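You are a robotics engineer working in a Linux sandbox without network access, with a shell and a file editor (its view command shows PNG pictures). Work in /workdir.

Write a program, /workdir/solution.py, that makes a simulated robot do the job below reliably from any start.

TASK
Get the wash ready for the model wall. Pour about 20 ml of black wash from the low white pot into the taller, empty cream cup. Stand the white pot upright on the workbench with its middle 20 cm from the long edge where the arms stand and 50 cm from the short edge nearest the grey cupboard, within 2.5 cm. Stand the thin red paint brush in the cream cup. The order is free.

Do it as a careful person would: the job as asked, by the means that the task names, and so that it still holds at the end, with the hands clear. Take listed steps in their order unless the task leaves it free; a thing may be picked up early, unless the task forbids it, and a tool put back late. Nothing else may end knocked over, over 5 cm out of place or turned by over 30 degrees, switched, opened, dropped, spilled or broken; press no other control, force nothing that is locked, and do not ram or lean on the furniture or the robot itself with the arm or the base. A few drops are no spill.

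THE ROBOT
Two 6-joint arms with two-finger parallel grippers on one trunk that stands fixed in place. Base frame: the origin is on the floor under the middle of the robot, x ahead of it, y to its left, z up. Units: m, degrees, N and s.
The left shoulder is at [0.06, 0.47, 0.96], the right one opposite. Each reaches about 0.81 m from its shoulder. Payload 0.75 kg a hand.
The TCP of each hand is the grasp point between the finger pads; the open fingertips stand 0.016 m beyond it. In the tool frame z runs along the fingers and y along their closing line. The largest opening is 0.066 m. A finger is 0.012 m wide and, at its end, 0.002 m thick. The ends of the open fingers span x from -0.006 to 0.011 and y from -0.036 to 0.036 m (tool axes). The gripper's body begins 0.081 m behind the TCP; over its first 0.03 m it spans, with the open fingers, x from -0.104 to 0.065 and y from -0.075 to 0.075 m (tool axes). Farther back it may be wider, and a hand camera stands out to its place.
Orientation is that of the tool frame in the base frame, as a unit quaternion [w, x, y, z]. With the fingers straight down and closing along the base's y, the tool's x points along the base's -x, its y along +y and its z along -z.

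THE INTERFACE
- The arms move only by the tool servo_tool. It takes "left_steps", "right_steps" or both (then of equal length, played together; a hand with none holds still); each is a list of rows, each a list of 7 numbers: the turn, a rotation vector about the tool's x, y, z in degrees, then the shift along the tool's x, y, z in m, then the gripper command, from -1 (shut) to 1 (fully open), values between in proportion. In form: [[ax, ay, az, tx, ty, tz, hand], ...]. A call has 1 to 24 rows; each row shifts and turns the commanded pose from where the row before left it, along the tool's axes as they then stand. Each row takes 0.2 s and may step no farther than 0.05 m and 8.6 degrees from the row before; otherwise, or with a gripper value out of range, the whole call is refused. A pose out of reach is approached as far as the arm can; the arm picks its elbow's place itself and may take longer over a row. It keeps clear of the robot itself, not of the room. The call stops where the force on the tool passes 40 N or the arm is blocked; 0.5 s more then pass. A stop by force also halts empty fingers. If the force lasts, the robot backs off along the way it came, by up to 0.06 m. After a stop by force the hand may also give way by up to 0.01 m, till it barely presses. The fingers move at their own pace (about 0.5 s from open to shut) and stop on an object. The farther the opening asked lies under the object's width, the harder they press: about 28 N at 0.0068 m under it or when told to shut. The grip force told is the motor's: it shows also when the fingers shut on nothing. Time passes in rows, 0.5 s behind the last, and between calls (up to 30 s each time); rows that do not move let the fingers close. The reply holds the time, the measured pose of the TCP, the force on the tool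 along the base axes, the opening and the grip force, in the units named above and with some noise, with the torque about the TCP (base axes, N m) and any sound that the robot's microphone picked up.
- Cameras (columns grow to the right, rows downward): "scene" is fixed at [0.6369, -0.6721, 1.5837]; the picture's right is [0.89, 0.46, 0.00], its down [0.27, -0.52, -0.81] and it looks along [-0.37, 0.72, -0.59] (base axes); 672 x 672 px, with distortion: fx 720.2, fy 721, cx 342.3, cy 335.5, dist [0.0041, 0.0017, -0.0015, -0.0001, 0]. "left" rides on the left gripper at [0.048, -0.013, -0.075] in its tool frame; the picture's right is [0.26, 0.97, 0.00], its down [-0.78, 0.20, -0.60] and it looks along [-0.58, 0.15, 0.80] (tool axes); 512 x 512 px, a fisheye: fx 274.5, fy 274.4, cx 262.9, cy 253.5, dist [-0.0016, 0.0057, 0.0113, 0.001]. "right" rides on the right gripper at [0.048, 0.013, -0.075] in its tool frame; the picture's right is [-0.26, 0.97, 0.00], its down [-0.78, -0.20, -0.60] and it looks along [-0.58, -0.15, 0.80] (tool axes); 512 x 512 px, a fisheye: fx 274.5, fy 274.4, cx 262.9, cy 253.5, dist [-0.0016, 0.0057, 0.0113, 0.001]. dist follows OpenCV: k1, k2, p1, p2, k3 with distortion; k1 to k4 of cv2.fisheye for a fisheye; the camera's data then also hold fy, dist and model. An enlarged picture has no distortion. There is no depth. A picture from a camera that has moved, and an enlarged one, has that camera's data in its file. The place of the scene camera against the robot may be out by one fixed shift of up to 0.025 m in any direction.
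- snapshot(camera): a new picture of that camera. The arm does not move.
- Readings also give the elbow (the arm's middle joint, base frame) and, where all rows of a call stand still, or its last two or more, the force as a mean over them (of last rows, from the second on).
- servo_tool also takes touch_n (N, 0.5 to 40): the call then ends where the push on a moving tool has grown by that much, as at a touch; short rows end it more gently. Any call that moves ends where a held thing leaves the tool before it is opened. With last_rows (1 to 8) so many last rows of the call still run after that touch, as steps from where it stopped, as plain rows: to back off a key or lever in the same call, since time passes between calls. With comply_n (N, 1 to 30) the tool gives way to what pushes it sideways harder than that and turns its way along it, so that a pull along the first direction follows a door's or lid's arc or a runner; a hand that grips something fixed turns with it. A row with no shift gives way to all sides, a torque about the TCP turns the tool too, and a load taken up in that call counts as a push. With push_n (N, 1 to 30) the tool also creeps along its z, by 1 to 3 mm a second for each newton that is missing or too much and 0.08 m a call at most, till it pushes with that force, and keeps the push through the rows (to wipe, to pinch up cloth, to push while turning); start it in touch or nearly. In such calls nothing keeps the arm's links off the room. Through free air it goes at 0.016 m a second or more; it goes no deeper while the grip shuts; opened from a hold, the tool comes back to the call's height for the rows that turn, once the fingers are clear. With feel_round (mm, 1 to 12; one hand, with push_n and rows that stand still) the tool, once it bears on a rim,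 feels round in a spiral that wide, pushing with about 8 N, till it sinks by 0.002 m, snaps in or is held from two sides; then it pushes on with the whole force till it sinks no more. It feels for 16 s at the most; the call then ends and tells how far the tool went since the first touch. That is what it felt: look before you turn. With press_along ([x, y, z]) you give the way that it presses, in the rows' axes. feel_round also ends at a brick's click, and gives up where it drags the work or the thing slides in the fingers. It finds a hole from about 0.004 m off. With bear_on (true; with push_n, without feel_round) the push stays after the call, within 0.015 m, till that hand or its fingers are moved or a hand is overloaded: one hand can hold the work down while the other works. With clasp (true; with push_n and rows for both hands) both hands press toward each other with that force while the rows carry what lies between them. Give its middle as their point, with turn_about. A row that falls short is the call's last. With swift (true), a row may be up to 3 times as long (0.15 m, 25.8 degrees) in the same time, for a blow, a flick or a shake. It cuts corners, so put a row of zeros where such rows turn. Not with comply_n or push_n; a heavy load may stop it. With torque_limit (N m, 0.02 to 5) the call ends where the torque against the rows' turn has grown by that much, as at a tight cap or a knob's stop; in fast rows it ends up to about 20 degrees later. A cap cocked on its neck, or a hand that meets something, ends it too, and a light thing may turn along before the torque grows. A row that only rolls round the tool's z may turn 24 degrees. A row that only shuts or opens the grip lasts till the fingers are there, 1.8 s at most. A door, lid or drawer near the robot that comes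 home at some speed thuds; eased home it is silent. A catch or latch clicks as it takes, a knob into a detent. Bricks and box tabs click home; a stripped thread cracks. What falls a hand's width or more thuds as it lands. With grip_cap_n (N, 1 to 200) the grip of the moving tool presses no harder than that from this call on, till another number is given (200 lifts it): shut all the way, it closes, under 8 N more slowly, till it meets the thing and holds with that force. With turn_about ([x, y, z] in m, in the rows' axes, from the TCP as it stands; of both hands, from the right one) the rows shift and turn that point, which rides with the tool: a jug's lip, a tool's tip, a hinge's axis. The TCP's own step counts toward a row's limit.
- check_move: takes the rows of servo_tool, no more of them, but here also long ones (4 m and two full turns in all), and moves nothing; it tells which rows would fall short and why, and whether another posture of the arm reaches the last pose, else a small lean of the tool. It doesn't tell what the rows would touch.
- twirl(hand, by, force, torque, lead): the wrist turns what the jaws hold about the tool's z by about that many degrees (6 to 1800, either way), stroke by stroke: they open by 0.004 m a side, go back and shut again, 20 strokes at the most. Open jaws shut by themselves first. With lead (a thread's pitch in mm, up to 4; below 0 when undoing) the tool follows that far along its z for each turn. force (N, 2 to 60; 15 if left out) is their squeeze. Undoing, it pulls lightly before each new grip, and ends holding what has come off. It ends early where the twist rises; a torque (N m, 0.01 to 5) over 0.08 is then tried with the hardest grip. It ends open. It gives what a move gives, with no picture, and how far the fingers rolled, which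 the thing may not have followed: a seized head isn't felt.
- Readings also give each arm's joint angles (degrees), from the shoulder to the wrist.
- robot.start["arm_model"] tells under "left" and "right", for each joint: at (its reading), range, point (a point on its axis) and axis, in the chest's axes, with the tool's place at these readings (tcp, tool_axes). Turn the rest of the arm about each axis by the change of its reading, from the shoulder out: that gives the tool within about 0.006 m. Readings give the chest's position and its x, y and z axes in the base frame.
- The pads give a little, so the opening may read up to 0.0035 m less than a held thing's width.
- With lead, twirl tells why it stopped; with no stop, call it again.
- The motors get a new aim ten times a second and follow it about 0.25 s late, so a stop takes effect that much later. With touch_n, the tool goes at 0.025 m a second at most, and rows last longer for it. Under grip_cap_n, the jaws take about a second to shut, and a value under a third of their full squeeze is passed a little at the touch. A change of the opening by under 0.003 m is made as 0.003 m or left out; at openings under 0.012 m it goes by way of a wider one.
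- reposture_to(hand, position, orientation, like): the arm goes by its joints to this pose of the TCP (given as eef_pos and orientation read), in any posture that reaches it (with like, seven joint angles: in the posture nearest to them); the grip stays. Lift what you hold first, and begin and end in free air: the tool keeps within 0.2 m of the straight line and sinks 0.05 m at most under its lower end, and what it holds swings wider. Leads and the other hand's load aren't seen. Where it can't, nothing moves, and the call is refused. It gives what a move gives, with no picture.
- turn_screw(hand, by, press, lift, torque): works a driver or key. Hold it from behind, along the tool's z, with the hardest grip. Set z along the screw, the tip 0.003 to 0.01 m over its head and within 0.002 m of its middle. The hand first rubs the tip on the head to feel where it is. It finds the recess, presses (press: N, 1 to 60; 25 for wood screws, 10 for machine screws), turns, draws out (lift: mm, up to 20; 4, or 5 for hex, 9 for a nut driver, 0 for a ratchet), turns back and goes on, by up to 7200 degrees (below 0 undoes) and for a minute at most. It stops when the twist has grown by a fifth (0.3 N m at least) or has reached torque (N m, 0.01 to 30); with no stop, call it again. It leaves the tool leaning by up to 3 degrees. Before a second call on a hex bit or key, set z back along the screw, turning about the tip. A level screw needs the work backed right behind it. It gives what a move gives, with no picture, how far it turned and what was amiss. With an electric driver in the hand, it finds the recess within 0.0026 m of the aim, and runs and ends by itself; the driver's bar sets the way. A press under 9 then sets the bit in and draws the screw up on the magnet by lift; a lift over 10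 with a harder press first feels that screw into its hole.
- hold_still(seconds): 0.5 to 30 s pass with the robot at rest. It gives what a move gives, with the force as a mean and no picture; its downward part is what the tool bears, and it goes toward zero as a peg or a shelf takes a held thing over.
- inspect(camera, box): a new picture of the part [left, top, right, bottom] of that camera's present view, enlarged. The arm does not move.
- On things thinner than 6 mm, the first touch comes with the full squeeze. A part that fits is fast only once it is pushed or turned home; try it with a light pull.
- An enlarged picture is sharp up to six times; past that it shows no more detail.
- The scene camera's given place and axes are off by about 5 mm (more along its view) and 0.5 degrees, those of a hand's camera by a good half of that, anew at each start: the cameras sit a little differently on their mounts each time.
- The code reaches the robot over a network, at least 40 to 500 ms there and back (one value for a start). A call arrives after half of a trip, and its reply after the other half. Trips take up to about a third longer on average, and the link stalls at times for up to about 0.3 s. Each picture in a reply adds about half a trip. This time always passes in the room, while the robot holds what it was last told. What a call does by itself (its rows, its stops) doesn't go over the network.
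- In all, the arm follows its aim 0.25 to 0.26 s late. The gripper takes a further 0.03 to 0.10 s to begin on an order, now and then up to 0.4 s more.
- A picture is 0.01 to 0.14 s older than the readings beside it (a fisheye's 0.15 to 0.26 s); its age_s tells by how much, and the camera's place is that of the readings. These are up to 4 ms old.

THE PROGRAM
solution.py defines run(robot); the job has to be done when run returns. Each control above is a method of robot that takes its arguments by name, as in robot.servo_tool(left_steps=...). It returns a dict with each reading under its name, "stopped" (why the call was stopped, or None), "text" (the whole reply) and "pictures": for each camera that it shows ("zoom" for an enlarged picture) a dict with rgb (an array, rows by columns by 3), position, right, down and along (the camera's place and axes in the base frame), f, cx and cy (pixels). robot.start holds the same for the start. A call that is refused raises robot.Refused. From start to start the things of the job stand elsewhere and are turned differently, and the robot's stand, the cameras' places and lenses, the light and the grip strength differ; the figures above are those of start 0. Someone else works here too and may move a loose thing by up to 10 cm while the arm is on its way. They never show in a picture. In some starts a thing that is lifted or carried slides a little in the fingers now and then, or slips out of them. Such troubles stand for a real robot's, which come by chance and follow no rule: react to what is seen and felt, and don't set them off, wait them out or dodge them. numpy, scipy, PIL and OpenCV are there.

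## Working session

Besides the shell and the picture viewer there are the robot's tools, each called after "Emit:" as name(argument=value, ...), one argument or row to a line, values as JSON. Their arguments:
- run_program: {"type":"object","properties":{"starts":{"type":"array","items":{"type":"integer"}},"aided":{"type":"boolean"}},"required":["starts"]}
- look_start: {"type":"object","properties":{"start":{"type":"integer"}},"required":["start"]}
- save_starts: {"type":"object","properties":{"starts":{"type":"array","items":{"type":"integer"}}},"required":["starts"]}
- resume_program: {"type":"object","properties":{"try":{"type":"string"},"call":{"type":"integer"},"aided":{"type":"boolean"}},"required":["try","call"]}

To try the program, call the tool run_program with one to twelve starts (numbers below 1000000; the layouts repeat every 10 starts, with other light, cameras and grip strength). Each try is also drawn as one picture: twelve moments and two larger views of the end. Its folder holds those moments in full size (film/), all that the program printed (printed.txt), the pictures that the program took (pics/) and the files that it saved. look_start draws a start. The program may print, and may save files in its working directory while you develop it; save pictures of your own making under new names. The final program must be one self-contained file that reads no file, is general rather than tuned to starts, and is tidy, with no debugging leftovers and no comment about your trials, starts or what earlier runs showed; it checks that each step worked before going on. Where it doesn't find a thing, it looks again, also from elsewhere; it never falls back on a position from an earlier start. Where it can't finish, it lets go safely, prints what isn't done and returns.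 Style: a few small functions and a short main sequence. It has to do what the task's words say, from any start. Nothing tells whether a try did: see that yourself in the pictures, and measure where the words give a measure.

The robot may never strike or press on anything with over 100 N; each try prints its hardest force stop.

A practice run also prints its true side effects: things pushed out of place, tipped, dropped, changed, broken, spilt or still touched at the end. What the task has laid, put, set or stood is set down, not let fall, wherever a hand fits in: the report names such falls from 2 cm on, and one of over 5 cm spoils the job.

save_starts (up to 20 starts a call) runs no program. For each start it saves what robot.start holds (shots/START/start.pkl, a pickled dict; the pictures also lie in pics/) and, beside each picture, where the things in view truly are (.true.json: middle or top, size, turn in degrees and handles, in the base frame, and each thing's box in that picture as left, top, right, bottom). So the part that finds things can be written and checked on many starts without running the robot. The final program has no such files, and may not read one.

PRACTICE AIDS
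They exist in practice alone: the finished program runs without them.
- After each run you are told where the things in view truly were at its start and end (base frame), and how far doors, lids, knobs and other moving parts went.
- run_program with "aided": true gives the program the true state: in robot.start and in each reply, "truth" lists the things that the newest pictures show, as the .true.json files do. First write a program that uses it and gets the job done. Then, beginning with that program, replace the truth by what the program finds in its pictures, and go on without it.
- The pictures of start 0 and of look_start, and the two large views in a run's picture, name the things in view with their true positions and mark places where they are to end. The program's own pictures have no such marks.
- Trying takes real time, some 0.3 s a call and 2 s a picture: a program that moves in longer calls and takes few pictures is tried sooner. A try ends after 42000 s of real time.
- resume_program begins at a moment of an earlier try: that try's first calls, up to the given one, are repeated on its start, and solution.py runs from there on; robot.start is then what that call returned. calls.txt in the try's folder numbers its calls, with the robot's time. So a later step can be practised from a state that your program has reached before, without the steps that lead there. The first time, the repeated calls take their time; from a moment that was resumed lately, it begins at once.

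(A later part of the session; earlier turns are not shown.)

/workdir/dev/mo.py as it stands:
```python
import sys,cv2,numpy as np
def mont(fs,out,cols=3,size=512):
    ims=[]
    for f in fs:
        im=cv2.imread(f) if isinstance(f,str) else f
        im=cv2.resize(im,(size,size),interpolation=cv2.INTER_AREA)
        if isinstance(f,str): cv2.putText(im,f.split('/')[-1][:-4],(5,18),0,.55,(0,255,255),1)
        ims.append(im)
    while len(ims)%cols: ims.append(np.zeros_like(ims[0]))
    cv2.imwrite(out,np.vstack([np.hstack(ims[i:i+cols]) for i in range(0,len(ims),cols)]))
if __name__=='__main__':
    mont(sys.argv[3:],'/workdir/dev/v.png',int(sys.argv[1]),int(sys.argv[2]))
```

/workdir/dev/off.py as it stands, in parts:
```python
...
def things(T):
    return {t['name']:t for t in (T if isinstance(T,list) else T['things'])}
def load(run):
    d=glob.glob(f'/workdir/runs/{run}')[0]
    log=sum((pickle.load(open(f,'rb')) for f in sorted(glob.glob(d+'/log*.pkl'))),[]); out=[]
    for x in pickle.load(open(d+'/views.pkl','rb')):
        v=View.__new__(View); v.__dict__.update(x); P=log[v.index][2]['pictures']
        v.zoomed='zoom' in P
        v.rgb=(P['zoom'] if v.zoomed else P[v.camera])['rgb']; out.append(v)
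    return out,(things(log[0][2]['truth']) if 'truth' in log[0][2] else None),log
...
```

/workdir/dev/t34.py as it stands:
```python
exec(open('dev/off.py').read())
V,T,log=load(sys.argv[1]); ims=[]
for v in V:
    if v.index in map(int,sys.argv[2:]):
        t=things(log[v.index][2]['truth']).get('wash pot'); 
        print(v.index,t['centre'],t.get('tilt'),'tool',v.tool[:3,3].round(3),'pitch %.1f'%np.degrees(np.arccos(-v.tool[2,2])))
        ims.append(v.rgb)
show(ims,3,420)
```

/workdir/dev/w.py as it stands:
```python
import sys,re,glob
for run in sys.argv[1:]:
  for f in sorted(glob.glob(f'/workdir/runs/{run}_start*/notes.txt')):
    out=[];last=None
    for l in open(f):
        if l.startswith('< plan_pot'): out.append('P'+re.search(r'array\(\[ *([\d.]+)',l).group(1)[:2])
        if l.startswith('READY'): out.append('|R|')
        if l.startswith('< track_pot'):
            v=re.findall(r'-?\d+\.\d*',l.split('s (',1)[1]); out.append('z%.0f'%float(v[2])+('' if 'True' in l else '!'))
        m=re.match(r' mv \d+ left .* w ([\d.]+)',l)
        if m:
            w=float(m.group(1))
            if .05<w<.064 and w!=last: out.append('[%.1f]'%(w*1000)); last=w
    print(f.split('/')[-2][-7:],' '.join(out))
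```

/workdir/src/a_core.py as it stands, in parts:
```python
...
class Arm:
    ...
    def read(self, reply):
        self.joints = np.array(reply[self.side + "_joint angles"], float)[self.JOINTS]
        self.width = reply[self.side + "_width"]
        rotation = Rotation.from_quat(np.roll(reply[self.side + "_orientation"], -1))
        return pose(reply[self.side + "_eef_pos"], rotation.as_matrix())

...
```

Emit:
run_program(
  starts=[40,47,49,54,55,59,77,78,79],
  aided=true,
)

```text
start 40: the program ran to its end; ended at 233 s after 117 calls; force stops 0; side effects: none; picture: runs/026_start40/film.png
truly, at the start (base frame, m): wash pot middle [0.532, 0.222, 0.883], turned 133.0 degrees; mixing cup middle [0.386, 0.222, 0.89], turned -102.0 degrees; workbench top [0.75, -0.09, 0.86], turned 90.0 degrees; red paint brush middle [0.359, -0.132, 0.867], turned 91.0 degrees; lid middle [0.4, 0.35, 0.953], turned 65.0 degrees; lid middle [0.408, 0.408, 0.953], turned 77.0 degrees; black paint bottle middle [0.4, 0.35, 0.909], turned 65.0 degrees; lid middle [0.4, 0.466, 0.953], turned 89.0 degrees; white paint bottle middle [0.408, 0.408, 0.909], turned 77.0 degrees; grey paint bottle middle [0.4, 0.466, 0.909], turned 89.0 degrees; lid middle [0.408, 0.524, 0.953], turned 101.0 degrees; dryer speed switch middle [0.487, -0.376, 0.91], slid to 0.0 (shut 0.0, open 0.02); small model wall middle [0.52, 0.38, 0.889], turned -84.0 degrees; umber paint bottle middle [0.408, 0.524, 0.909], turned 101.0 degrees; dryer heat switch middle [0.481, -0.324, 0.902], slid to 0.01 (shut 0.0, open 0.02); hair dryer middle [0.537, -0.369, 0.9], turned 6.0 degrees
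truly, at the end (base frame, m): wash pot middle [0.553, 0.248, 0.883], turned 105.0 degrees; mixing cup middle [0.386, 0.222, 0.89], turned -102.0 degrees; workbench top [0.75, -0.09, 0.86], turned 90.0 degrees; red paint brush middle [0.359, -0.132, 0.867], turned 91.0 degrees; lid middle [0.408, 0.408, 0.953], turned 77.0 degrees; lid middle [0.4, 0.35, 0.953], turned 65.0 degrees; lid middle [0.4, 0.466, 0.953], turned 89.0 degrees; lid middle [0.408, 0.524, 0.953], turned 101.0 degrees; white paint bottle middle [0.408, 0.408, 0.909], turned 77.0 degrees; black paint bottle middle [0.4, 0.35, 0.909], turned 65.0 degrees; grey paint bottle middle [0.4, 0.466, 0.909], turned 89.0 degrees; lid middle [0.4, 0.582, 0.953], turned 113.0 degrees; umber paint bottle middle [0.408, 0.524, 0.909], turned 101.0 degrees; dryer speed switch middle [0.487, -0.376, 0.91], slid to 0.0 (shut 0.0, open 0.02); ochre paint bottle middle [0.4, 0.582, 0.909], turned 113.0 degrees; dryer heat switch middle [0.481, -0.324, 0.902], slid to 0.01 (shut 0.0, open 0.02)
truly, parts that move: dryer speed switch slides from 0 (shut) to 20 (open) mm: 0 at the start, 0 to 0 on the way, 0 at the end; dryer heat switch slides from 0 (shut) to 20 (open) mm: 10 at the start, 10 to 10 on the way, 10 at the end; water spray bottle trigger turns from 0 (shut) to 20 (open) degrees: -0 at the start, -0 to -0 on the way, -0 at the end
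cup 0.0; pot 41.4; cup 24.2; pot 17.6; pot 17.7;

start 47: the program ran to its end; ended at 377 s after 179 calls; force stops 0; side effects: none; picture: runs/026_start47/film.png
truly, at the start (base frame, m): wash pot middle [0.665, 0.197, 0.883], turned 14.0 degrees; mixing cup middle [0.384, 0.125, 0.89], turned 167.0 degrees; workbench top [0.7, -0.14, 0.86], turned 90.0 degrees; red paint brush middle [0.309, -0.182, 0.867], turned 91.0 degrees; model wall middle [0.406, -0.1, 0.895], turned 137.0 degrees; lid middle [0.35, 0.532, 0.953], turned 113.0 degrees; brush pot middle [0.375, 0.62, 0.913], turned 90.0 degrees; long palette middle [0.393, 0.034, 0.864], turned 90.0 degrees; ochre paint bottle middle [0.35, 0.532, 0.909], turned 113.0 degrees; square palette middle [0.448, -0.038, 0.864], turned 90.0 degrees; lid middle [0.358, 0.474, 0.953], turned 101.0 degrees; cracked wall end middle [0.453, -0.145, 0.88], turned 137.0 degrees; rinse tin middle [0.528, 0.015, 0.901], turned 90.0 degrees; umber paint bottle middle [0.358, 0.474, 0.909], turned 101.0 degrees; lid middle [0.35, 0.416, 0.953], turned 89.0 degrees; green paint brush middle [0.51, -0.169, 0.866], turned 54.0 degrees
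truly, at the end (base frame, m): wash pot middle [0.501, 0.198, 0.883], turned 36.0 degrees; mixing cup middle [0.384, 0.125, 0.89], turned 167.0 degrees; workbench top [0.7, -0.14, 0.86], turned 90.0 degrees; red paint brush middle [0.309, -0.182, 0.867], turned 91.0 degrees; lid middle [0.35, 0.416, 0.953], turned 89.0 degrees; lid middle [0.358, 0.358, 0.953], turned 77.0 degrees; lid middle [0.358, 0.474, 0.953], turned 101.0 degrees; lid middle [0.35, 0.3, 0.953], turned 65.0 degrees; lid middle [0.35, 0.532, 0.953], turned 113.0 degrees; grey paint bottle middle [0.35, 0.416, 0.909], turned 89.0 degrees; white paint bottle middle [0.358, 0.358, 0.909], turned 77.0 degrees; umber paint bottle middle [0.358, 0.474, 0.909], turned 101.0 degrees; black paint bottle middle [0.35, 0.3, 0.909], turned 65.0 degrees; ochre paint bottle middle [0.35, 0.532, 0.909], turned 113.0 degrees; dryer speed switch middle [0.437, -0.426, 0.91], slid to 0.0 (shut 0.0, open 0.02); dryer heat switch middle [0.431, -0.374, 0.902], slid to 0.01 (shut 0.0, open 0.02)
truly, parts that move: dryer heat switch slides from 0 (shut) to 20 (open) mm: 10 at the start, 10 to 10 on the way, 10 at the end; dryer speed switch slides from 0 (shut) to 20 (open) mm: 0 at the start, 0 to 0 on the way, 0 at the end; water spray bottle trigger turns from 0 (shut) to 20 (open) degrees: -0 at the start, -0 to -0 on the way, -0 at the end
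cup 0.0; pot 43.1; cup 14.7; pot 26.4; cup 19.6; pot 23.2; pot 23.2;

start 49: the program ran to its end; ended at 258 s after 119 calls; force stops 0; side effects: none; picture: runs/026_start49/film.png
truly, at the start (base frame, m): wash pot middle [0.633, 0.138, 0.883], turned -40.0 degrees; mixing cup middle [0.399, 0.13, 0.89], turned -34.0 degrees; workbench top [0.75, -0.19, 0.86], turned 90.0 degrees; red paint brush middle [0.359, -0.232, 0.867], turned 91.0 degrees; lid middle [0.4, 0.25, 0.953], turned 65.0 degrees; lid middle [0.408, 0.308, 0.953], turned 77.0 degrees; black paint bottle middle [0.4, 0.25, 0.909], turned 65.0 degrees; lid middle [0.4, 0.366, 0.953], turned 89.0 degrees; white paint bottle middle [0.408, 0.308, 0.909], turned 77.0 degrees; foam offcut middle [0.38, 0.032, 0.861], turned 140.0 degrees; grey paint bottle middle [0.4, 0.366, 0.909], turned 89.0 degrees; lid middle [0.408, 0.424, 0.953], turned 101.0 degrees; long palette middle [0.443, -0.016, 0.864], turned 90.0 degrees; model wall middle [0.456, -0.15, 0.895], turned 137.0 degrees; umber paint bottle middle [0.408, 0.424, 0.909], turned 101.0 degrees; small model wall middle [0.52, 0.28, 0.889], turned -84.0 degrees
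truly, at the end (base frame, m): wash pot middle [0.552, 0.15, 0.883], turned -19.0 degrees; mixing cup middle [0.399, 0.13, 0.89], turned -35.0 degrees; workbench top [0.75, -0.19, 0.86], turned 90.0 degrees; red paint brush middle [0.359, -0.232, 0.867], turned 91.0 degrees; lid middle [0.4, 0.366, 0.953], turned 89.0 degrees; lid middle [0.408, 0.308, 0.953], turned 77.0 degrees; lid middle [0.4, 0.25, 0.953], turned 65.0 degrees; grey paint bottle middle [0.4, 0.366, 0.909], turned 89.0 degrees; white paint bottle middle [0.408, 0.308, 0.909], turned 77.0 degrees; black paint bottle middle [0.4, 0.25, 0.909], turned 65.0 degrees; dryer heat switch middle [0.481, -0.424, 0.902], slid to 0.01 (shut 0.0, open 0.02); dryer speed switch middle [0.487, -0.476, 0.91], slid to 0.0 (shut 0.0, open 0.02); hair dryer middle [0.537, -0.469, 0.9], turned 6.0 degrees; small model wall middle [0.52, 0.28, 0.889], turned -84.0 degrees; bare foam block middle [0.56, 0.42, 0.892], turned -102.0 degrees; model wall middle [0.456, -0.15, 0.895], turned 137.0 degrees
truly, parts that move: dryer heat switch slides from 0 (shut) to 20 (open) mm: 10 at the start, 10 to 10 on the way, 10 at the end; dryer speed switch slides from 0 (shut) to 20 (open) mm: 0 at the start, 0 to 0 on the way, 0 at the end; water spray bottle trigger turns from 0 (shut) to 20 (open) degrees: -0 at the start, -0 to -0 on the way, -0 at the end
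cup 0.0; pot 37.1; cup 20.7; pot 17.5; pot 17.2;

start 54: the program ran to its end; ended at 292 s after 132 calls; force stops 0; side effects: none; picture: runs/026_start54/film.png
truly, at the start (base frame, m): wash pot middle [0.655, 0.2, 0.883], turned -74.0 degrees; mixing cup middle [0.391, 0.174, 0.89], turned -106.0 degrees; workbench top [0.7, -0.14, 0.86], turned 90.0 degrees; red paint brush middle [0.309, -0.182, 0.867], turned 91.0 degrees; lid middle [0.35, 0.3, 0.953], turned 65.0 degrees; lid middle [0.358, 0.358, 0.953], turned 77.0 degrees; black paint bottle middle [0.35, 0.3, 0.909], turned 65.0 degrees; lid middle [0.35, 0.416, 0.953], turned 89.0 degrees; white paint bottle middle [0.358, 0.358, 0.909], turned 77.0 degrees; dryer speed switch middle [0.437, -0.426, 0.91], slid to 0.0 (shut 0.0, open 0.02); foam offcut middle [0.33, 0.082, 0.861], turned 140.0 degrees; dryer heat switch middle [0.431, -0.374, 0.902], slid to 0.01 (shut 0.0, open 0.02); hair dryer middle [0.487, -0.419, 0.9], turned 6.0 degrees; grey paint bottle middle [0.35, 0.416, 0.909], turned 89.0 degrees; small model wall middle [0.47, 0.33, 0.889], turned -84.0 degrees; long palette middle [0.393, 0.034, 0.864], turned 90.0 degrees
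truly, at the end (base frame, m): wash pot middle [0.499, 0.197, 0.883], turned -119.0 degrees; mixing cup middle [0.391, 0.174, 0.89], turned -106.0 degrees; workbench top [0.7, -0.14, 0.86], turned 90.0 degrees; red paint brush middle [0.309, -0.182, 0.867], turned 91.0 degrees; lid middle [0.35, 0.416, 0.953], turned 89.0 degrees; lid middle [0.358, 0.358, 0.953], turned 77.0 degrees; lid middle [0.358, 0.474, 0.953], turned 101.0 degrees; lid middle [0.35, 0.3, 0.953], turned 65.0 degrees; lid middle [0.35, 0.532, 0.953], turned 113.0 degrees; grey paint bottle middle [0.35, 0.416, 0.909], turned 89.0 degrees; white paint bottle middle [0.358, 0.358, 0.909], turned 77.0 degrees; umber paint bottle middle [0.358, 0.474, 0.909], turned 101.0 degrees; black paint bottle middle [0.35, 0.3, 0.909], turned 65.0 degrees; ochre paint bottle middle [0.35, 0.532, 0.909], turned 113.0 degrees; dryer speed switch middle [0.437, -0.426, 0.91], slid to 0.0 (shut 0.0, open 0.02); dryer heat switch middle [0.431, -0.374, 0.902], slid to 0.01 (shut 0.0, open 0.02)
truly, parts that move: dryer speed switch slides from 0 (shut) to 20 (open) mm: 0 at the start, 0 to 0 on the way, 0 at the end; dryer heat switch slides from 0 (shut) to 20 (open) mm: 10 at the start, 10 to 10 on the way, 10 at the end; water spray bottle trigger turns from 0 (shut) to 20 (open) degrees: -0 at the start, -0 to -0 on the way, -0 at the end
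cup 0.0; pot 43.3; cup 21.1; pot 24.1; pot 24.3;

start 55: the program ran to its end; ended at 260 s after 121 calls; force stops 0; side effects: none; picture: runs/026_start55/film.png
truly, at the start (base frame, m): wash pot middle [0.493, 0.172, 0.883], turned 98.0 degrees; mixing cup middle [0.352, 0.097, 0.89], turned -19.0 degrees; workbench top [0.7, -0.19, 0.86], turned 90.0 degrees; red paint brush middle [0.309, -0.232, 0.867], turned 91.0 degrees; lid middle [0.35, 0.25, 0.953], turned 65.0 degrees; lid middle [0.358, 0.308, 0.953], turned 77.0 degrees; black paint bottle middle [0.35, 0.25, 0.909], turned 65.0 degrees; model wall middle [0.406, -0.15, 0.895], turned 137.0 degrees; long palette middle [0.393, -0.016, 0.864], turned 90.0 degrees; foam offcut middle [0.33, 0.032, 0.861], turned 140.0 degrees; white paint bottle middle [0.358, 0.308, 0.909], turned 77.0 degrees; lid middle [0.35, 0.366, 0.953], turned 89.0 degrees; square palette middle [0.448, -0.088, 0.864], turned 90.0 degrees; cracked wall end middle [0.453, -0.194, 0.88], turned 137.0 degrees; grey paint bottle middle [0.35, 0.366, 0.909], turned 89.0 degrees; rinse tin middle [0.528, -0.035, 0.901], turned 90.0 degrees
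truly, at the end (base frame, m): wash pot middle [0.5, 0.153, 0.883], turned 110.0 degrees; mixing cup middle [0.352, 0.098, 0.89], turned -19.0 degrees; workbench top [0.7, -0.19, 0.86], turned 90.0 degrees; red paint brush middle [0.309, -0.232, 0.867], turned 91.0 degrees; lid middle [0.35, 0.366, 0.953], turned 89.0 degrees; lid middle [0.358, 0.308, 0.953], turned 77.0 degrees; lid middle [0.35, 0.25, 0.953], turned 65.0 degrees; grey paint bottle middle [0.35, 0.366, 0.909], turned 89.0 degrees; ochre paint bottle middle [0.35, 0.482, 0.909], turned 113.0 degrees; white paint bottle middle [0.358, 0.308, 0.909], turned 77.0 degrees; dryer heat switch middle [0.431, -0.424, 0.902], slid to 0.01 (shut 0.0, open 0.02); dryer speed switch middle [0.437, -0.476, 0.91], slid to 0.0 (shut 0.0, open 0.02); black paint bottle middle [0.35, 0.25, 0.909], turned 65.0 degrees; hair dryer middle [0.487, -0.469, 0.9], turned 6.0 degrees; bare foam block middle [0.51, 0.421, 0.892], turned -102.0 degrees; small model wall middle [0.47, 0.281, 0.889], turned -84.0 degrees
truly, parts that move: dryer heat switch slides from 0 (shut) to 20 (open) mm: 10 at the start, 10 to 10 on the way, 10 at the end; dryer speed switch slides from 0 (shut) to 20 (open) mm: 0 at the start, 0 to 0 on the way, 0 at the end; water spray bottle trigger turns from 0 (shut) to 20 (open) degrees: -0 at the start, -0 to -0 on the way, -0 at the end
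cup 0.0; pot 35.1; cup 19.5; pot 15.7; pot 15.6;

start 59: the program ran to its end; ended at 287 s after 121 calls; force stops 0; side effects: none; picture: runs/026_start59/film.png
truly, at the start (base frame, m): wash pot middle [0.633, 0.138, 0.883], turned -40.0 degrees; mixing cup middle [0.399, 0.13, 0.89], turned -34.0 degrees; workbench top [0.75, -0.19, 0.86], turned 90.0 degrees; red paint brush middle [0.359, -0.232, 0.867], turned 91.0 degrees; lid middle [0.4, 0.25, 0.953], turned 65.0 degrees; lid middle [0.408, 0.308, 0.953], turned 77.0 degrees; black paint bottle middle [0.4, 0.25, 0.909], turned 65.0 degrees; lid middle [0.4, 0.366, 0.953], turned 89.0 degrees; white paint bottle middle [0.408, 0.308, 0.909], turned 77.0 degrees; grey paint bottle middle [0.4, 0.366, 0.909], turned 89.0 degrees; model wall middle [0.456, -0.15, 0.895], turned 137.0 degrees; long palette middle [0.443, -0.016, 0.864], turned 90.0 degrees; lid middle [0.408, 0.424, 0.953], turned 101.0 degrees; small model wall middle [0.52, 0.28, 0.889], turned -84.0 degrees; square palette middle [0.498, -0.088, 0.864], turned 90.0 degrees; umber paint bottle middle [0.408, 0.424, 0.909], turned 101.0 degrees
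truly, at the end (base frame, m): wash pot middle [0.551, 0.153, 0.883], turned -47.0 degrees; mixing cup middle [0.399, 0.13, 0.89], turned -35.0 degrees; workbench top [0.75, -0.19, 0.86], turned 90.0 degrees; red paint brush middle [0.359, -0.232, 0.867], turned 91.0 degrees; lid middle [0.4, 0.366, 0.953], turned 89.0 degrees; lid middle [0.408, 0.424, 0.953], turned 101.0 degrees; lid middle [0.4, 0.482, 0.953], turned 113.0 degrees; lid middle [0.408, 0.308, 0.953], turned 77.0 degrees; lid middle [0.4, 0.25, 0.953], turned 65.0 degrees; grey paint bottle middle [0.4, 0.366, 0.909], turned 89.0 degrees; umber paint bottle middle [0.408, 0.424, 0.909], turned 101.0 degrees; ochre paint bottle middle [0.4, 0.482, 0.909], turned 113.0 degrees; white paint bottle middle [0.408, 0.308, 0.909], turned 77.0 degrees; black paint bottle middle [0.4, 0.25, 0.909], turned 65.0 degrees; dryer heat switch middle [0.481, -0.424, 0.902], slid to 0.01 (shut 0.0, open 0.02); dryer speed switch middle [0.487, -0.476, 0.91], slid to 0.0 (shut 0.0, open 0.02)
truly, parts that move: dryer heat switch slides from 0 (shut) to 20 (open) mm: 10 at the start, 10 to 10 on the way, 10 at the end; dryer speed switch slides from 0 (shut) to 20 (open) mm: 0 at the start, 0 to 0 on the way, 0 at the end; water spray bottle trigger turns from 0 (shut) to 20 (open) degrees: -0 at the start, -0 to -0 on the way, -0 at the end
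cup 0.0; pot 36.4; cup 17.2; pot 17.3; pot 17.1;

start 77: the program ran to its end; ended at 282 s after 125 calls; force stops 0; side effects: none; picture: runs/026_start77/film.png
truly, at the start (base frame, m): wash pot middle [0.665, 0.197, 0.883], turned 14.0 degrees; mixing cup middle [0.384, 0.125, 0.89], turned 167.0 degrees; workbench top [0.7, -0.14, 0.86], turned 90.0 degrees; red paint brush middle [0.309, -0.182, 0.867], turned 91.0 degrees; lid middle [0.35, 0.3, 0.953], turned 65.0 degrees; lid middle [0.358, 0.358, 0.953], turned 77.0 degrees; black paint bottle middle [0.35, 0.3, 0.909], turned 65.0 degrees; model wall middle [0.406, -0.1, 0.895], turned 137.0 degrees; lid middle [0.35, 0.416, 0.953], turned 89.0 degrees; white paint bottle middle [0.358, 0.358, 0.909], turned 77.0 degrees; long palette middle [0.393, 0.034, 0.864], turned 90.0 degrees; square palette middle [0.448, -0.038, 0.864], turned 90.0 degrees; grey paint bottle middle [0.35, 0.416, 0.909], turned 89.0 degrees; cracked wall end middle [0.453, -0.145, 0.88], turned 137.0 degrees; lid middle [0.358, 0.474, 0.953], turned 101.0 degrees; small model wall middle [0.47, 0.33, 0.889], turned -84.0 degrees
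truly, at the end (base frame, m): wash pot middle [0.501, 0.198, 0.883], turned 4.0 degrees; mixing cup middle [0.384, 0.125, 0.89], turned 167.0 degrees; workbench top [0.7, -0.14, 0.86], turned 90.0 degrees; red paint brush middle [0.309, -0.182, 0.867], turned 91.0 degrees; lid middle [0.35, 0.416, 0.953], turned 89.0 degrees; lid middle [0.358, 0.358, 0.953], turned 77.0 degrees; lid middle [0.358, 0.474, 0.953], turned 101.0 degrees; lid middle [0.35, 0.3, 0.953], turned 65.0 degrees; lid middle [0.35, 0.532, 0.953], turned 113.0 degrees; grey paint bottle middle [0.35, 0.416, 0.909], turned 89.0 degrees; white paint bottle middle [0.358, 0.358, 0.909], turned 77.0 degrees; umber paint bottle middle [0.358, 0.474, 0.909], turned 101.0 degrees; black paint bottle middle [0.35, 0.3, 0.909], turned 65.0 degrees; ochre paint bottle middle [0.35, 0.532, 0.909], turned 113.0 degrees; dryer speed switch middle [0.437, -0.426, 0.91], slid to 0.0 (shut 0.0, open 0.02); dryer heat switch middle [0.431, -0.374, 0.902], slid to 0.01 (shut 0.0, open 0.02)
truly, parts that move: dryer heat switch slides from 0 (shut) to 20 (open) mm: 10 at the start, 10 to 10 on the way, 10 at the end; dryer speed switch slides from 0 (shut) to 20 (open) mm: 0 at the start, 0 to 0 on the way, 0 at the end; water spray bottle trigger turns from 0 (shut) to 20 (open) degrees: -0 at the start, -0 to -0 on the way, -0 at the end
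cup 0.0; pot 35.7; cup 18.4; pot 16.7; pot 16.7;

start 78: the program ran to its end; ended at 171 s after 87 calls; force stops 0; side effects: wash pot is still touched; picture: runs/026_start78/film.png
truly, at the start (base frame, m): wash pot middle [0.622, 0.187, 0.883], turned -21.0 degrees; mixing cup middle [0.412, 0.217, 0.89], turned 106.0 degrees; red paint brush middle [0.359, -0.182, 0.867], turned 91.0 degrees; lid middle [0.4, 0.3, 0.953], turned 65.0 degrees; lid middle [0.408, 0.358, 0.953], turned 77.0 degrees; black paint bottle middle [0.4, 0.3, 0.909], turned 65.0 degrees; lid middle [0.4, 0.416, 0.953], turned 89.0 degrees; white paint bottle middle [0.408, 0.358, 0.909], turned 77.0 degrees; dryer speed switch middle [0.487, -0.426, 0.91], slid to 0.0 (shut 0.0, open 0.02); dryer heat switch middle [0.481, -0.374, 0.902], slid to 0.01 (shut 0.0, open 0.02); grey paint bottle middle [0.4, 0.416, 0.909], turned 89.0 degrees; lid middle [0.408, 0.474, 0.953], turned 101.0 degrees; hair dryer middle [0.537, -0.419, 0.9], turned 6.0 degrees; long palette middle [0.443, 0.034, 0.864], turned 90.0 degrees; small model wall middle [0.52, 0.33, 0.889], turned -84.0 degrees; umber paint bottle middle [0.408, 0.474, 0.909], turned 101.0 degrees
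truly, at the end (base frame, m): wash pot middle [0.595, 0.188, 1.004], turned -30.0 degrees; mixing cup middle [0.412, 0.217, 0.89], turned 106.0 degrees; workbench top [0.75, -0.14, 0.86], turned 90.0 degrees; red paint brush middle [0.359, -0.182, 0.867], turned 91.0 degrees; small model wall middle [0.52, 0.33, 0.889], turned -84.0 degrees; sanding block middle [0.66, 0.33, 0.875], turned 172.0 degrees; rinse tin middle [0.578, 0.015, 0.901], turned 90.0 degrees; lid middle [0.4, 0.3, 0.953], turned 65.0 degrees; black paint bottle middle [0.4, 0.3, 0.909], turned 65.0 degrees; lid middle [0.408, 0.358, 0.953], turned 77.0 degrees; long palette middle [0.443, 0.034, 0.864], turned 90.0 degrees; white paint bottle middle [0.408, 0.358, 0.909], turned 77.0 degrees; awl middle [0.736, -0.039, 0.871], turned -99.0 degrees; square palette middle [0.498, -0.038, 0.864], turned 90.0 degrees; lid middle [0.4, 0.416, 0.953], turned 89.0 degrees; bare foam block middle [0.56, 0.47, 0.892], turned -102.0 degrees
truly, parts that move: dryer speed switch slides from 0 (shut) to 20 (open) mm: 0 at the start, 0 to 0 on the way, 0 at the end; dryer heat switch slides from 0 (shut) to 20 (open) mm: 10 at the start, 10 to 10 on the way, 10 at the end; water spray bottle trigger turns from 0 (shut) to 20 (open) degrees: -0 at the start, -0 to -0 on the way, -0 at the end
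cup 0.0; pot 40.1; pour_wash: the left arm can't reach [0.57 0.18 1.02]
pour_wash: the left arm can't reach [0.63 0.19 1.02]
pour_wash: the left arm can't reach [0.63 0.19 1.02]
pour_wash: the left arm can't reach [0.63 0.19 1.02]
Not done: pouring 20 ml of wash into the cup.
let_go: the left arm can't reach [0.63 0.19 1.02]
let_go: the left arm can't reach [0.63 0.19 1.02]
let_go: the left arm can't reach [0.63 0.19 1.02]
let_go: the left arm can't reach [0.63 0.19 1.02]
stand_pot: the white pot is not seen standing upright
stand_pot: the left arm can't reach [0.6  0.19 1.02]
stand_pot: the left arm can't reach [0.6  0.19 1.02]
stand_pot: the left arm can't reach [0.6  0.19 1.02]
Not done: standing the pot on its spot.
let_go: the left arm can't reach [0.6  0.19 1.02]
let_go: the left arm can't reach [0.6  0.19 1.02]
let_go: the left arm can't reach [0.6  0.19 1.02]
let_go: the left arm can't reach [0.6  0.19 1.02]
let_go: the left arm can't reach [0.6  0.19 1.02]
let_go: the left arm can't reach [0.6  0.19 1.02]
let_go: the left arm can't reach [0.6  0.19 1.02]
let_go: the left arm can't reach [0.6  0.19 1.02]

start 79: the program ran to its end; ended at 241 s after 126 calls; force stops 0; side effects: none; picture: runs/026_start79/film.png
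truly, at the start (base frame, m): wash pot middle [0.633, 0.138, 0.883], turned -40.0 degrees; mixing cup middle [0.399, 0.13, 0.89], turned -34.0 degrees; workbench top [0.75, -0.19, 0.86], turned 90.0 degrees; red paint brush middle [0.359, -0.232, 0.867], turned 91.0 degrees; lid middle [0.4, 0.25, 0.953], turned 65.0 degrees; lid middle [0.408, 0.308, 0.953], turned 77.0 degrees; black paint bottle middle [0.4, 0.25, 0.909], turned 65.0 degrees; lid middle [0.4, 0.366, 0.953], turned 89.0 degrees; white paint bottle middle [0.408, 0.308, 0.909], turned 77.0 degrees; grey paint bottle middle [0.4, 0.366, 0.909], turned 89.0 degrees; model wall middle [0.456, -0.15, 0.895], turned 137.0 degrees; lid middle [0.408, 0.424, 0.953], turned 101.0 degrees; long palette middle [0.443, -0.016, 0.864], turned 90.0 degrees; small model wall middle [0.52, 0.28, 0.889], turned -84.0 degrees; umber paint bottle middle [0.408, 0.424, 0.909], turned 101.0 degrees; square palette middle [0.498, -0.088, 0.864], turned 90.0 degrees
truly, at the end (base frame, m): wash pot middle [0.552, 0.152, 0.883], turned -46.0 degrees; mixing cup middle [0.399, 0.13, 0.89], turned -34.0 degrees; workbench top [0.75, -0.19, 0.86], turned 90.0 degrees; red paint brush middle [0.359, -0.232, 0.867], turned 91.0 degrees; lid middle [0.4, 0.366, 0.953], turned 89.0 degrees; lid middle [0.408, 0.424, 0.953], turned 101.0 degrees; lid middle [0.4, 0.482, 0.953], turned 113.0 degrees; lid middle [0.408, 0.308, 0.953], turned 77.0 degrees; lid middle [0.4, 0.25, 0.953], turned 65.0 degrees; grey paint bottle middle [0.4, 0.366, 0.909], turned 89.0 degrees; umber paint bottle middle [0.408, 0.424, 0.909], turned 101.0 degrees; ochre paint bottle middle [0.4, 0.482, 0.909], turned 113.0 degrees; white paint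 bottle middle [0.408, 0.308, 0.909], turned 77.0 degrees; black paint bottle middle [0.4, 0.25, 0.909], turned 65.0 degrees; dryer heat switch middle [0.481, -0.424, 0.902], slid to 0.01 (shut 0.0, open 0.02); dryer speed switch middle [0.487, -0.476, 0.91], slid to 0.0 (shut 0.0, open 0.02)
truly, parts that move: dryer heat switch slides from 0 (shut) to 20 (open) mm: 10 at the start, 10 to 10 on the way, 10 at the end; dryer speed switch slides from 0 (shut) to 20 (open) mm: 0 at the start, 0 to 0 on the way, 0 at the end; water spray bottle trigger turns from 0 (shut) to 20 (open) degrees: -0 at the start, -0 to -0 on the way, -0 at the end
cup 0.0; pot 40.4; cup 18.9; pot 20.6; pot 20.7;
```

```bash
cd /workdir; python3 dev/w.py 026; cat > dev/n.sh <<'E'
awk '/< plan_pot/,/> find_brush/' /workdir/runs/$1/notes.txt | grep -v "choose\|^>\|  fit" | sed 's/ dq \[.*\] w/ w/; s/array//g; s/np.float64//g; s/  */ /g' | cut -c1-170 | head -${2:-40}
E
sh dev/n.sh 026_start78 36; echo; sh dev/n.sh 026_start40 36 | tail -24
```

```text
start40 P10 z33 [58.2] z29 [58.0] z30 z29 z29 |R| [57.5] z25 z26 z27 [57.4]
start47 P30 z34 [59.2] z34 z33 z34 z33 [58.9] |R| [58.6] z33 z33 z35 P10 z34 [58.9] z34 z34 z35 z34 |R| z34 z34 z35 [58.6]
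start49 P30 z35 [59.8] z34 z35 z34 z34 |R| z35 z34 [59.0] z33 [58.7]
start54 P30 z36 [60.2] z37 [60.5] z42 [59.8] z41 z43 |R| z42 z42 z41
start55 P20 z34 [59.9] z33 z34 [59.8] z33 z33 |R| z34 z33 z33
start59 P30 z36 [60.0] z36 z35 z35 [59.5] z35 |R| [58.8] z32 [58.3] z32 z31
start77 P30 z35 [59.0] z32 z33 [58.6] z31 z32 |R| z31 z32 z32
start78 P30 z35 [60.2] z42 [59.1] [58.1]
start79 P30 z35 [59.6] z34 z35 z34 z35 |R| z35 [58.8] z35 z34
< plan_pot 1.5s (([ 30. , 3.0977, -8.7535, -145.9422]), ([10. , 41.3088, 63.3538]))
 mv 52 left 125.6 [0.573 0.183 1.01 ] err [-0.6 -2.1 -0.2] [-0.1 0. -0.1] q [ 36. 31. 59. -22. 65. 42.] w 0.0659
 mv 53 left 127.5 [0.584 0.181 0.966] err [-1.4 -4.9 0.9] [ 0. -0.3 -0.4] q [ 36. 34. 63. -23. 59. 44.] w 0.0659
 mv 54 left 128.3 [0.584 0.183 0.965] err [-1.1 -3.1 -0.8] [-0.2 0.1 -0.3] q [ 35. 34. 63. -22. 59. 44.] w 0.0659
 mv 55 left 129.1 [0.584 0.186 0.965] err [-1.1 -0.4 -0.8] [ 0.1 0.3 -0.1] q [ 35. 34. 63. -22. 59. 44.] w 0.0659
 mv 57 left 131.4 [0.587 0.185 0.933] err [1.5 0.4 1.3] [ 0. -0.1 0.4] q [ 35. 36. 66. -24. 54. 46.] w 0.0659
 mv 58 left 132.2 [0.586 0.186 0.929] err [ 0.6 0.6 -2. ] [0.1 0. 0.2] q [ 35. 36. 67. -24. 54. 46.] w 0.0659
 mv 59 left 133.0 [0.585 0.185 0.929] err [-0.3 -0.1 -2.7] [0.1 0.1 0.1] q [ 35. 36. 67. -24. 54. 46.] w 0.0659
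 mv 60 left 133.9 [0.584 0.185 0.929] err [-1.1 -0.2 -2.7] [ 0.3 0.4 -0.2] q [ 35. 36. 67. -24. 54. 46.] w 0.0659
 mv 62 left 136.1 [0.585 0.184 0.897] err [-0.4 -1. 0.6] [-0.1 -0.1 -0.2] q [ 35. 37. 71. -25. 48. 49.] w 0.0659
 mv 64 left 137.9 [0.598 0.183 0.896] err [-0.3 -1.8 0.9] [ 0. -0.1 -0.3] q [ 34. 40. 66. -25. 50. 47.] w 0.0659
 mv 65 left 138.7 [0.597 0.184 0.893] err [-1. -1.3 -2.2] [ 0.1 0. -0.4] q [ 34. 40. 67. -25. 50. 47.] w 0.0659
 mv 66 left 139.5 [0.597 0.187 0.893] err [-0.7 1.3 -2.6] [ 0.3 0.2 -0. ] q [ 34. 40. 67. -25. 50. 47.] w 0.0659
 mv 67 left 140.4 [0.599 0.186 0.897] err [0.9 0.4 1.3] [ 0. -0. 0.2] q [ 34. 40. 66. -25. 50. 47.] w 0.0659
 mv 69 left 143.2 [0.618 0.186 0.896] err [-0.1 -0.5 0.5] [-0.1 -0.2 -0. ] q [ 33. 43. 60. -23. 52. 44.] w 0.0659
< track_pot 0.1s (([ 1.5627, -0.2382, 34.7172]), ([ -0.6, -29.7, 0.2]), 'tilt', (0.6), np.True_)
 mv 72 left 147.7 [0.618 0.186 0.911] err [-0.1 0.3 -4.5] [0.1 0.5 0.2] q [ 33. 43. 58. -21. 55. 43.] w 0.0602
< track_pot 2.3s (([ 2.2355, -0.5993, 42.0163]), ([ -0. , -10.6, 0. ]), 'tilt', (18.6), np.True_)
 mv 74 left 152.9 [0.592 0.199 1.013] err [ 1. 0.3 -0.1] [-0.2 -0.1 0.1] q [28. 27. 67. -2. 52. -0.] w 0.0602
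 mv 76 left 155.0 [0.553 0.219 1.081] err [0.6 0.1 1.1] [-0.3 -0.5 -0. ] q [28. 17. 70. -2. 59. -0.] w 0.0602
 mv 78 left 157.2 [0.589 0.2 1.01 ] err [-2.3 1.2 -3.2] [ 0.3 -0. -0. ] q [28. 26. 68. -2. 51. -0.] w 0.0602
 mv 80 left 160.6 [0.564 0.313 1.086] err [-0.2 2.7 -3.4] [0.5 0.5 0.5] q [ 4. 18. 71. 39. 71. -70.] w 0.0602
 mv 82 left 163.2 [0.598 0.208 1.01 ] err [-1.5 -0.5 -2.9] [-0. 0.5 -0.2] q [ 21. 31. 61. 17. 60. -37.] w 0.0602
 mv 84 left 167.8 [0.485 0.155 1.093] err [-0.7 -1.2 3.1] [-0.3 -0.3 -0.2] q [ 51. 18. 71. -44. 71. 70.] w 0.0591
 mv 86 left 170.4 [0.589 0.188 1.014] err [0.1 0.4 0.6] [ 0.2 -0. 0.3] q [ 34. 31. 60. -21. 60. 37.] w 0.0581
TROUBLE inspect the white pot is not seen standing upright

 mv 69 left 152.9 [0.391 0.264 1.006] err [-0.4 0.9 1.2] [ 0.1 -0.4 0.2] q [ 26. 4. 95. 14. 76. -84.] w 0.058
< track_pot 0.1s (([ 1.0025, 0.2317, 29.0776]), ([ 0.7, -10.6, -0.1]), 'tilt', (0.4), np.True_)
 mv 71 left 158.2 [0.39 0.257 0.971] err [ 0.2 -0.1 -0.1] [-0.1 -0. 0.1] q [ 42. 13. 92. -17. 82. -62.] w 0.058
< cup_stays 0.1s True
< track_pot 0.0s (([ 0.4761, 0.2992, 28.6084]), ([ 0.9, -10.5, -0.1]), 'tilt', (32.4), np.True_)
 mv 75 left 160.9 [0.39 0.257 0.967] err [ 0.1 -0.4 1.5] [-0.1 -0.3 0. ] q [ 44. 14. 92. -20. 82. -60.] w 0.058
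READY 77 (([ 0.4761, 0.2992, 28.6084]), ([ 0.9, -10.5, -0.1]), 'tilt', (35.5))
 mv 78 left 166.6 [0.39 0.256 0.966] err [ 0.1 -1.8 1.1] [ 0.4 -0.5 -0.4] q [ 44. 14. 92. -21. 82. -60.] w 0.0575
 mv 80 left 173.2 [0.395 0.273 1.005] err [-0.2 1. 1.4] [ 0.1 -0.4 0.1] q [ 24. 4. 96. 13. 75. -85.] w 0.0575
< track_pot 0.2s (([-0.6208, 0.0099, 25.2712]), ([ 0.5, -14.8, -0.1]), 'tilt', (4.6), np.True_)
 mv 83 left 182.9 [0.545 0.252 0.998] err [ 0.1 -0.6 -1.8] [ 0.2 0.2 -0.2] q [24. 25. 68. 2. 70. -1.] w 0.0575
< track_pot 0.1s (([-0.1689, -0.2048, 26.1498]), ([ 0.1, -15.6, -0. ]), 'tilt', (1.1), np.True_)
 mv 85 left 185.9 [0.544 0.251 0.932] err [-0.7 -1.9 0.6] [-0.5 -0.2 0.3] q [24. 26. 79. 3. 57. -0.] w 0.0575
 mv 86 left 186.7 [0.544 0.253 0.93 ] err [-1.1 0.9 -0.7] [ 0.1 0.4 -0. ] q [24. 26. 78. 3. 58. -1.] w 0.0575
< track_pot 0.1s (([-0.1506, 0.0963, 26.5663]), ([ -0.1, -15.5, 0. ]), 'tilt', (0.3), np.True_)
 mv 88 left 189.1 [0.545 0.253 0.904] err [0.4 0.1 1.1] [ 0.2 0. -0. ] q [24. 28. 81. 3. 53. -1.] w 0.0575
 mv 89 left 190.4 [0.545 0.253 0.898] err [-0.2 -0.2 -0.4] [-0. 0.1 0. ] q [24. 28. 81. 3. 52. -1.] w 0.0575
STOP 90 stopped in row 12 (left hand): the force on the tool changed by as much as was asked; the commanded pose now lies on the row's line, as far along as the tool got
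 mv 91 left 194.2 [0.545 0.253 0.886] err [-0.4 0. 23.1] [-0. 0.2 0.1] q [24. 29. 82. 3. 51. -1.] w 0.0574
 mv 93 left 197.8 [0.524 0.262 0.883] err [ -2.2 0.2 -11.5] [ 0.3 1.1 -0.2] q [24. 26. 88. 3. 50. -1.] w 0.0659
 mv 94 left 200.1 [0.523 0.263 0.991] err [-0.7 1.2 -8.8] [ 0.2 0.4 -0. ] q [23. 21. 75. 3. 68. -1.] w 0.0659
 mv 95 left 203.3 [0.356 0.242 1.028] err [-1.2 -1.2 1. ] [-0.2 -0.1 0. ] q [ 37. -17. 120. 4. 41. -1.] w 0.0659
< inspect 0.3s ('cream cup', (24.225591524133478), ([0.3798, 0.2266, 0.8602]), None)
 mv 98 left 206.6 [0.519 0.265 1.006] err [-1. 0.7 -5.6] [ 0.5 0.7 -0.4] q [23. 8. 95. 4. 42. -2.] w 0.0659
```

```bash
cd /workdir && grep -A12 "mv 72 " runs/026_start78/notes.txt | cut -c1-150 | head -20; OMP_NUM_THREADS=1 python3 dev/t34.py 026_start78 71 73 75; sh dev/n.sh 026_start54 40 | grep -v " mv"; python3 - <<'E'
exec(open('/workdir/dev/off.py').read())
for s in (78,54,40):
  V,T,log=load(f'026_start{s}')
  print(s,[(i,r['left_grasp_force']) for i,(n,k,r) in enumerate(log) if .05<r.get('left_width',0)<.064][:8])
  print([(v.index,things(log[v.index][2]['truth']).get('wash pot',{}).get('tilt')) for v in V if 60<v.index<100 and v.camera=='left'])
E
```

```text
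 mv 72 left 147.7 [0.618 0.186 0.911] err [-0.1  0.3 -4.5] [0.1 0.5 0.2] q [ 33.  43.  58. -21.  55.  43.] dq [-0.1  0.5 -0.2  0.2  0.2  0. ] w 0.0602
> track_pot
   fit white pot 73 [0.6281 0.1874 0.8707] 0.83
   fit white pot 73 [0.6273 0.1872 0.871 ] 0.67
   fit white pot 73 [0.629  0.1874 0.8705] 0.95
< track_pot 2.3s (array([ 2.2355, -0.5993, 42.0163]), array([ -0. , -10.6,   0. ]), 'tilt', np.float64(18.6), np.True_)
> inspect
 mv 74 left 152.9 [0.592 0.199 1.013] err [ 1.   0.3 -0.1] [-0.2 -0.1  0.1] q [28. 27. 67. -2. 52. -0.] dq [-0.1  0.1 -0.   0.2 -0.2 -0. ] w 0.0602
 mv 76 left 155.0 [0.553 0.219 1.081] err [0.6 0.1 1.1] [-0.3 -0.5 -0. ] q [28. 17. 70. -2. 59. -0.] dq [-0.1 -0.3  0.4  0.1 -0.7 -0.1] w 0.0602
 mv 78 left 157.2 [0.589 0.2   1.01 ] err [-2.3  1.2 -3.2] [ 0.3 -0.  -0. ] q [28. 26. 68. -2. 51. -0.] dq [ 0.1 -0.4  1.3 -0.3 -0.7  0.1] w 0.0602
 mv 80 left 160.6 [0.564 0.313 1.086] err [-0.2  2.7 -3.4] [0.5 0.5 0.5] q [  4.  18.  71.  39.  71. -70.] dq [-0.1 -0.   0.4 -0.6 -0.1  0.4] w 0.0602
 mv 82 left 163.2 [0.598 0.208 1.01 ] err [-1.5 -0.5 -2.9] [-0.   0.5 -0.2] q [ 21.  31.  61.  17.  60. -37.] dq [ 0.   0.1  0.3  0.3  0.1 -0.2] w 0.0
 mv 84 left 167.8 [0.485 0.155 1.093] err [-0.7 -1.2  3.1] [-0.3 -0.3 -0.2] q [ 51.  18.  71. -44.  71.  70.] dq [ 0.2 -0.2 -0.2 -0.1 -0.1  0. ] w 0.0
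71 [0.622, 0.187, 0.883] 0 tool [0.619 0.186 0.896] pitch 30.1
73 [0.627, 0.187, 0.891] 19 tool [0.618 0.186 0.911] pitch 29.2
75 [0.603, 0.198, 0.994] 23 tool [0.592 0.199 1.013] pitch 33.2
< plan_pot 1.5s (([ 30. , -14.2961, -61.7249, -111.8086]), ([10. , 39.5347, 60.7005]))
< track_pot 0.0s (([ 2.7221, -0.7474, 36.3586]), ([ -0.4, -30.2, 0.1]), 'tilt', (0.3), np.True_)
< track_pot 0.1s (([ 3.0861, 0.1419, 37.1792]), ([ -0.5, -30.3, 0.1]), 'tilt', (0.6), np.True_)
< track_pot 0.3s (([ 3.7016, 0.434 , 41.914 ]), ([ 0.5, -30.2, -0.1]), 'tilt', (1.1), np.True_)
< track_pot 6.0s (([ 4.5424, 0.4447, 41.3843]), ([ 0.5, -29.3, -0.1]), 'tilt', (1.1), np.True_)
< cup_stays 0.1s True
< track_pot 0.1s (([ 4.0776, -0.097 , 42.9449]), ([ 0.7, -28.9, -0.2]), 'tilt', (31.3), np.True_)
READY 89 (([ 4.0776, -0.097 , 42.9449]), ([ 0.7, -28.9, -0.2]), 'tilt', (34.7))
< track_pot 0.1s (([ 4.5102, -0.2544, 41.7952]), ([ 0.6, -29. , -0.2]), 'tilt', (0.4), np.True_)
< track_pot 0.1s (([ 4.948 , -0.5975, 41.949 ]), ([ 0.8, -28.9, -0.2]), 'tilt', (0.2), np.True_)
78 [(70, 7.6), (72, 7.1), (74, 6.9), (76, 6.6), (78, 6.9), (80, 7.3), (82, 7.0), (84, 7.7)]
[(61, 0), (63, 0), (68, 0), (71, 0), (73, 19), (75, 23), (77, 23), (79, 23), (81, 35), (83, 23), (85, 36), (87, 28)]
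54 [(71, 7.6), (73, 7.6), (75, 7.1), (77, 9.5), (78, 8.5), (80, 9.1), (81, 9.2), (82, 9.0)]
[(62, 0), (64, 0), (69, 0), (72, 0), (74, 0), (76, 2), (79, 2), (86, 31), (88, 35), (89, 35), (93, 1), (95, 0)]
40 [(61, 6.1), (63, 7.5), (65, 7.4), (67, 7.2), (68, 7.0), (69, 6.6), (71, 7.8), (75, 7.3)]
[(62, 0), (64, 1), (66, 0), (70, 0), (74, 32), (76, 35), (77, 35), (81, 5), (84, 1), (87, 0), (96, 0), (97, 0), (99, 0)]
```

View /workdir/dev/v.png

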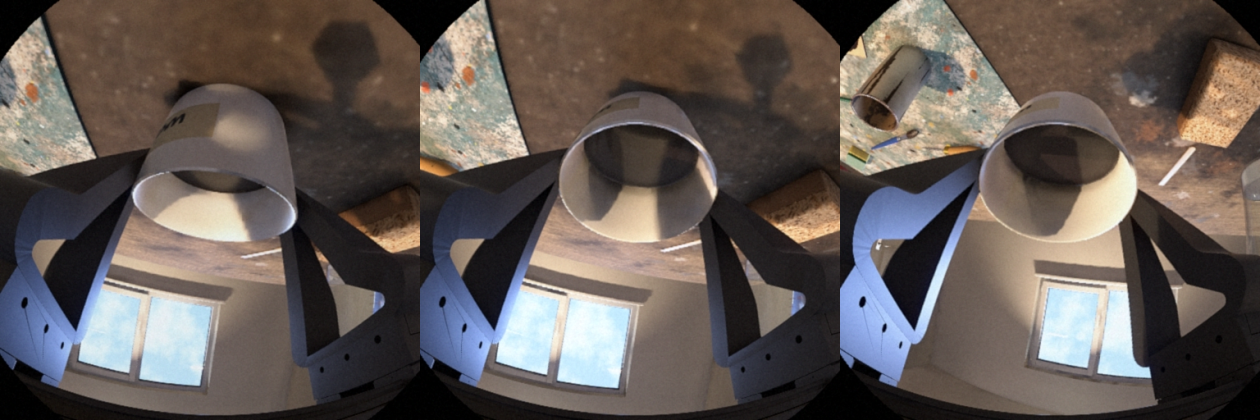

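```bash
cd /workdir && sh dev/n.sh 025_start74 200 | grep -B8 -A7 "row 2 " | head -40; python3 - <<'E'
exec(open('/workdir/dev/off.py').read())
V,T,log=load('025_start74')
i0=[i for i,(n,k,r) in enumerate(log) if r.get('stopped') and 'row 2 ' in r['stopped']][0]
for i in range(i0-3,i0+7):
    n,k,r=log[i]; t=things(r['truth']).get('wash pot',{}) if 'truth' in r else {}
    print(i,n,r.get('clock'),r.get('left_eef_pos'),r.get('left_ft_force'),r.get('left_width'),t.get('centre'),t.get('tilt'),[l for l in r['text'].split('\n') if 'sound' in l or 'heard' in l])
E
```

```text
 mv 148 left 274.3 [0.499 0.201 1.01 ] err [-0. -0.2 0.3] [0.3 0.1 0.1] q [ 28. 28. 59. 10. 86. -52.] w 0.0578
< track_pot 0.1s (([ 1.2923, -0.695 , 34.8215]), ([ 0.8, -10.3, -0.1]), 'tilt', (0.8), np.True_)
 mv 150 left 277.3 [0.497 0.202 0.939] err [-2.6 1.5 -0.6] [0.2 0.6 0.1] q [ 27. 29. 72. 11. 73. -54.] w 0.0578
 mv 151 left 278.2 [0.5 0.2 0.94] err [ 0.5 -1.1 0.3] [-0.3 0. -0.1] q [ 27. 29. 71. 11. 73. -54.] w 0.0578
< track_pot 0.1s (([ 1.3034, -1.3733, 34.5527]), ([ 0.8, -10.1, -0.1]), 'tilt', (0.5), np.True_)
 mv 153 left 280.6 [0.498 0.202 0.909] err [-0.8 1.5 -1.2] [0.3 0.2 0.1] q [ 28. 30. 75. 11. 68. -55.] w 0.0578
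 mv 154 left 281.5 [0.498 0.201 0.91 ] err [-0.2 -0.2 -0.8] [-0.1 0.1 -0.3] q [ 28. 30. 75. 11. 68. -55.] w 0.0578
 mv 155 left 282.8 [0.497 0.199 0.905] err [-1.3 -1.1 -0.2] [-0.2 0. 0.1] q [ 28. 30. 76. 12. 67. -55.] w 0.0578
STOP 156 stopped in row 2 (left hand): the force on the tool changed by as much as was asked; the commanded pose now lies on the row's line, as far along as the tool got
 mv 157 left 284.8 [0.497 0.2 0.899] err [-1.8 -0.7 22.8] [-0. 0.4 0.1] q [ 28. 31. 76. 12. 66. -55.] w 0.0578
 mv 159 left 288.4 [0.493 0.221 0.91 ] err [-0.3 0.4 0. ] [-0. 0.3 0.3] q [ 26. 28. 79. 12. 67. -57.] w 0.066
 mv 160 left 290.5 [0.494 0.225 1. ] err [1.8 4.6 0.3] [ 0.4 0. -0.1] q [ 25. 25. 66. 11. 83. -55.] w 0.066
 mv 161 left 293.6 [0.366 0.197 1.031] err [-2.3 1.1 4.4] [ 0. -0.2 -0.2] q [ 40. -10. 112. 4. 44. 0.] w 0.066
< inspect 0.2s ('cream cup', (19.532878424472507), ([0.3894, 0.1778, 0.8599]), None)
 mv 164 left 296.2 [0.475 0.218 1.014] err [-1.3 1. 2.2] [ 0.1 -0.2 -0.3] q [30. 5. 98. 4. 44. 0.] w 0.066
 mv 166 left 298.5 [0.443 0.217 1.081] err [-0.3 0.4 1.1] [-0.3 -0.3 0.2] q [32. -2. 94. 4. 54. 1.] w 0.066
153 servo_tool 280.6 [0.5006, 0.2009, 0.915] [3.6, 0.6, 6.0] 0.0578 [0.501, 0.202, 0.898] 1 []
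154 servo_tool 281.5 [0.5011, 0.1986, 0.9147] [-16.7, 8.9, -1.6] 0.0578 [0.501, 0.2, 0.897] 1 []
155 servo_tool 282.8 [0.5, 0.1982, 0.9095] [3.0, -1.2, 6.0] 0.0578 [0.5, 0.199, 0.892] 1 []
156 servo_tool 283.9 [0.4997, 0.198, 0.9069] [-2.2, 1.4, -2.4] 0.0578 [0.5, 0.199, 0.889] 1 []
157 reposture_to 284.8 [0.4994, 0.1979, 0.9044] [-0.9, 0.7, 3.2] 0.0578 [0.499, 0.199, 0.887] 1 []
158 servo_tool 286.5 [0.4988, 0.199, 0.9029] [3.2, -0.8, 5.3] 0.066 [0.505, 0.172, 0.883] 0 []
159 servo_tool 288.4 [0.4953, 0.219, 0.9148] [17.8, -8.9, -2.1] 0.066 [0.505, 0.172, 0.883] 0 []
160 servo_tool 290.5 [0.4963, 0.2235, 1.0053] [0.6, -1.4, -8.3] 0.066 [0.505, 0.172, 0.883] 0 []
161 servo_tool 293.6 [0.3678, 0.1964, 1.0364] [12.0, -9.0, 4.2] 0.066 [0.505, 0.172, 0.883] 0 []
162 snapshot None None None None [0.505, 0.172, 0.883] 0 []
```

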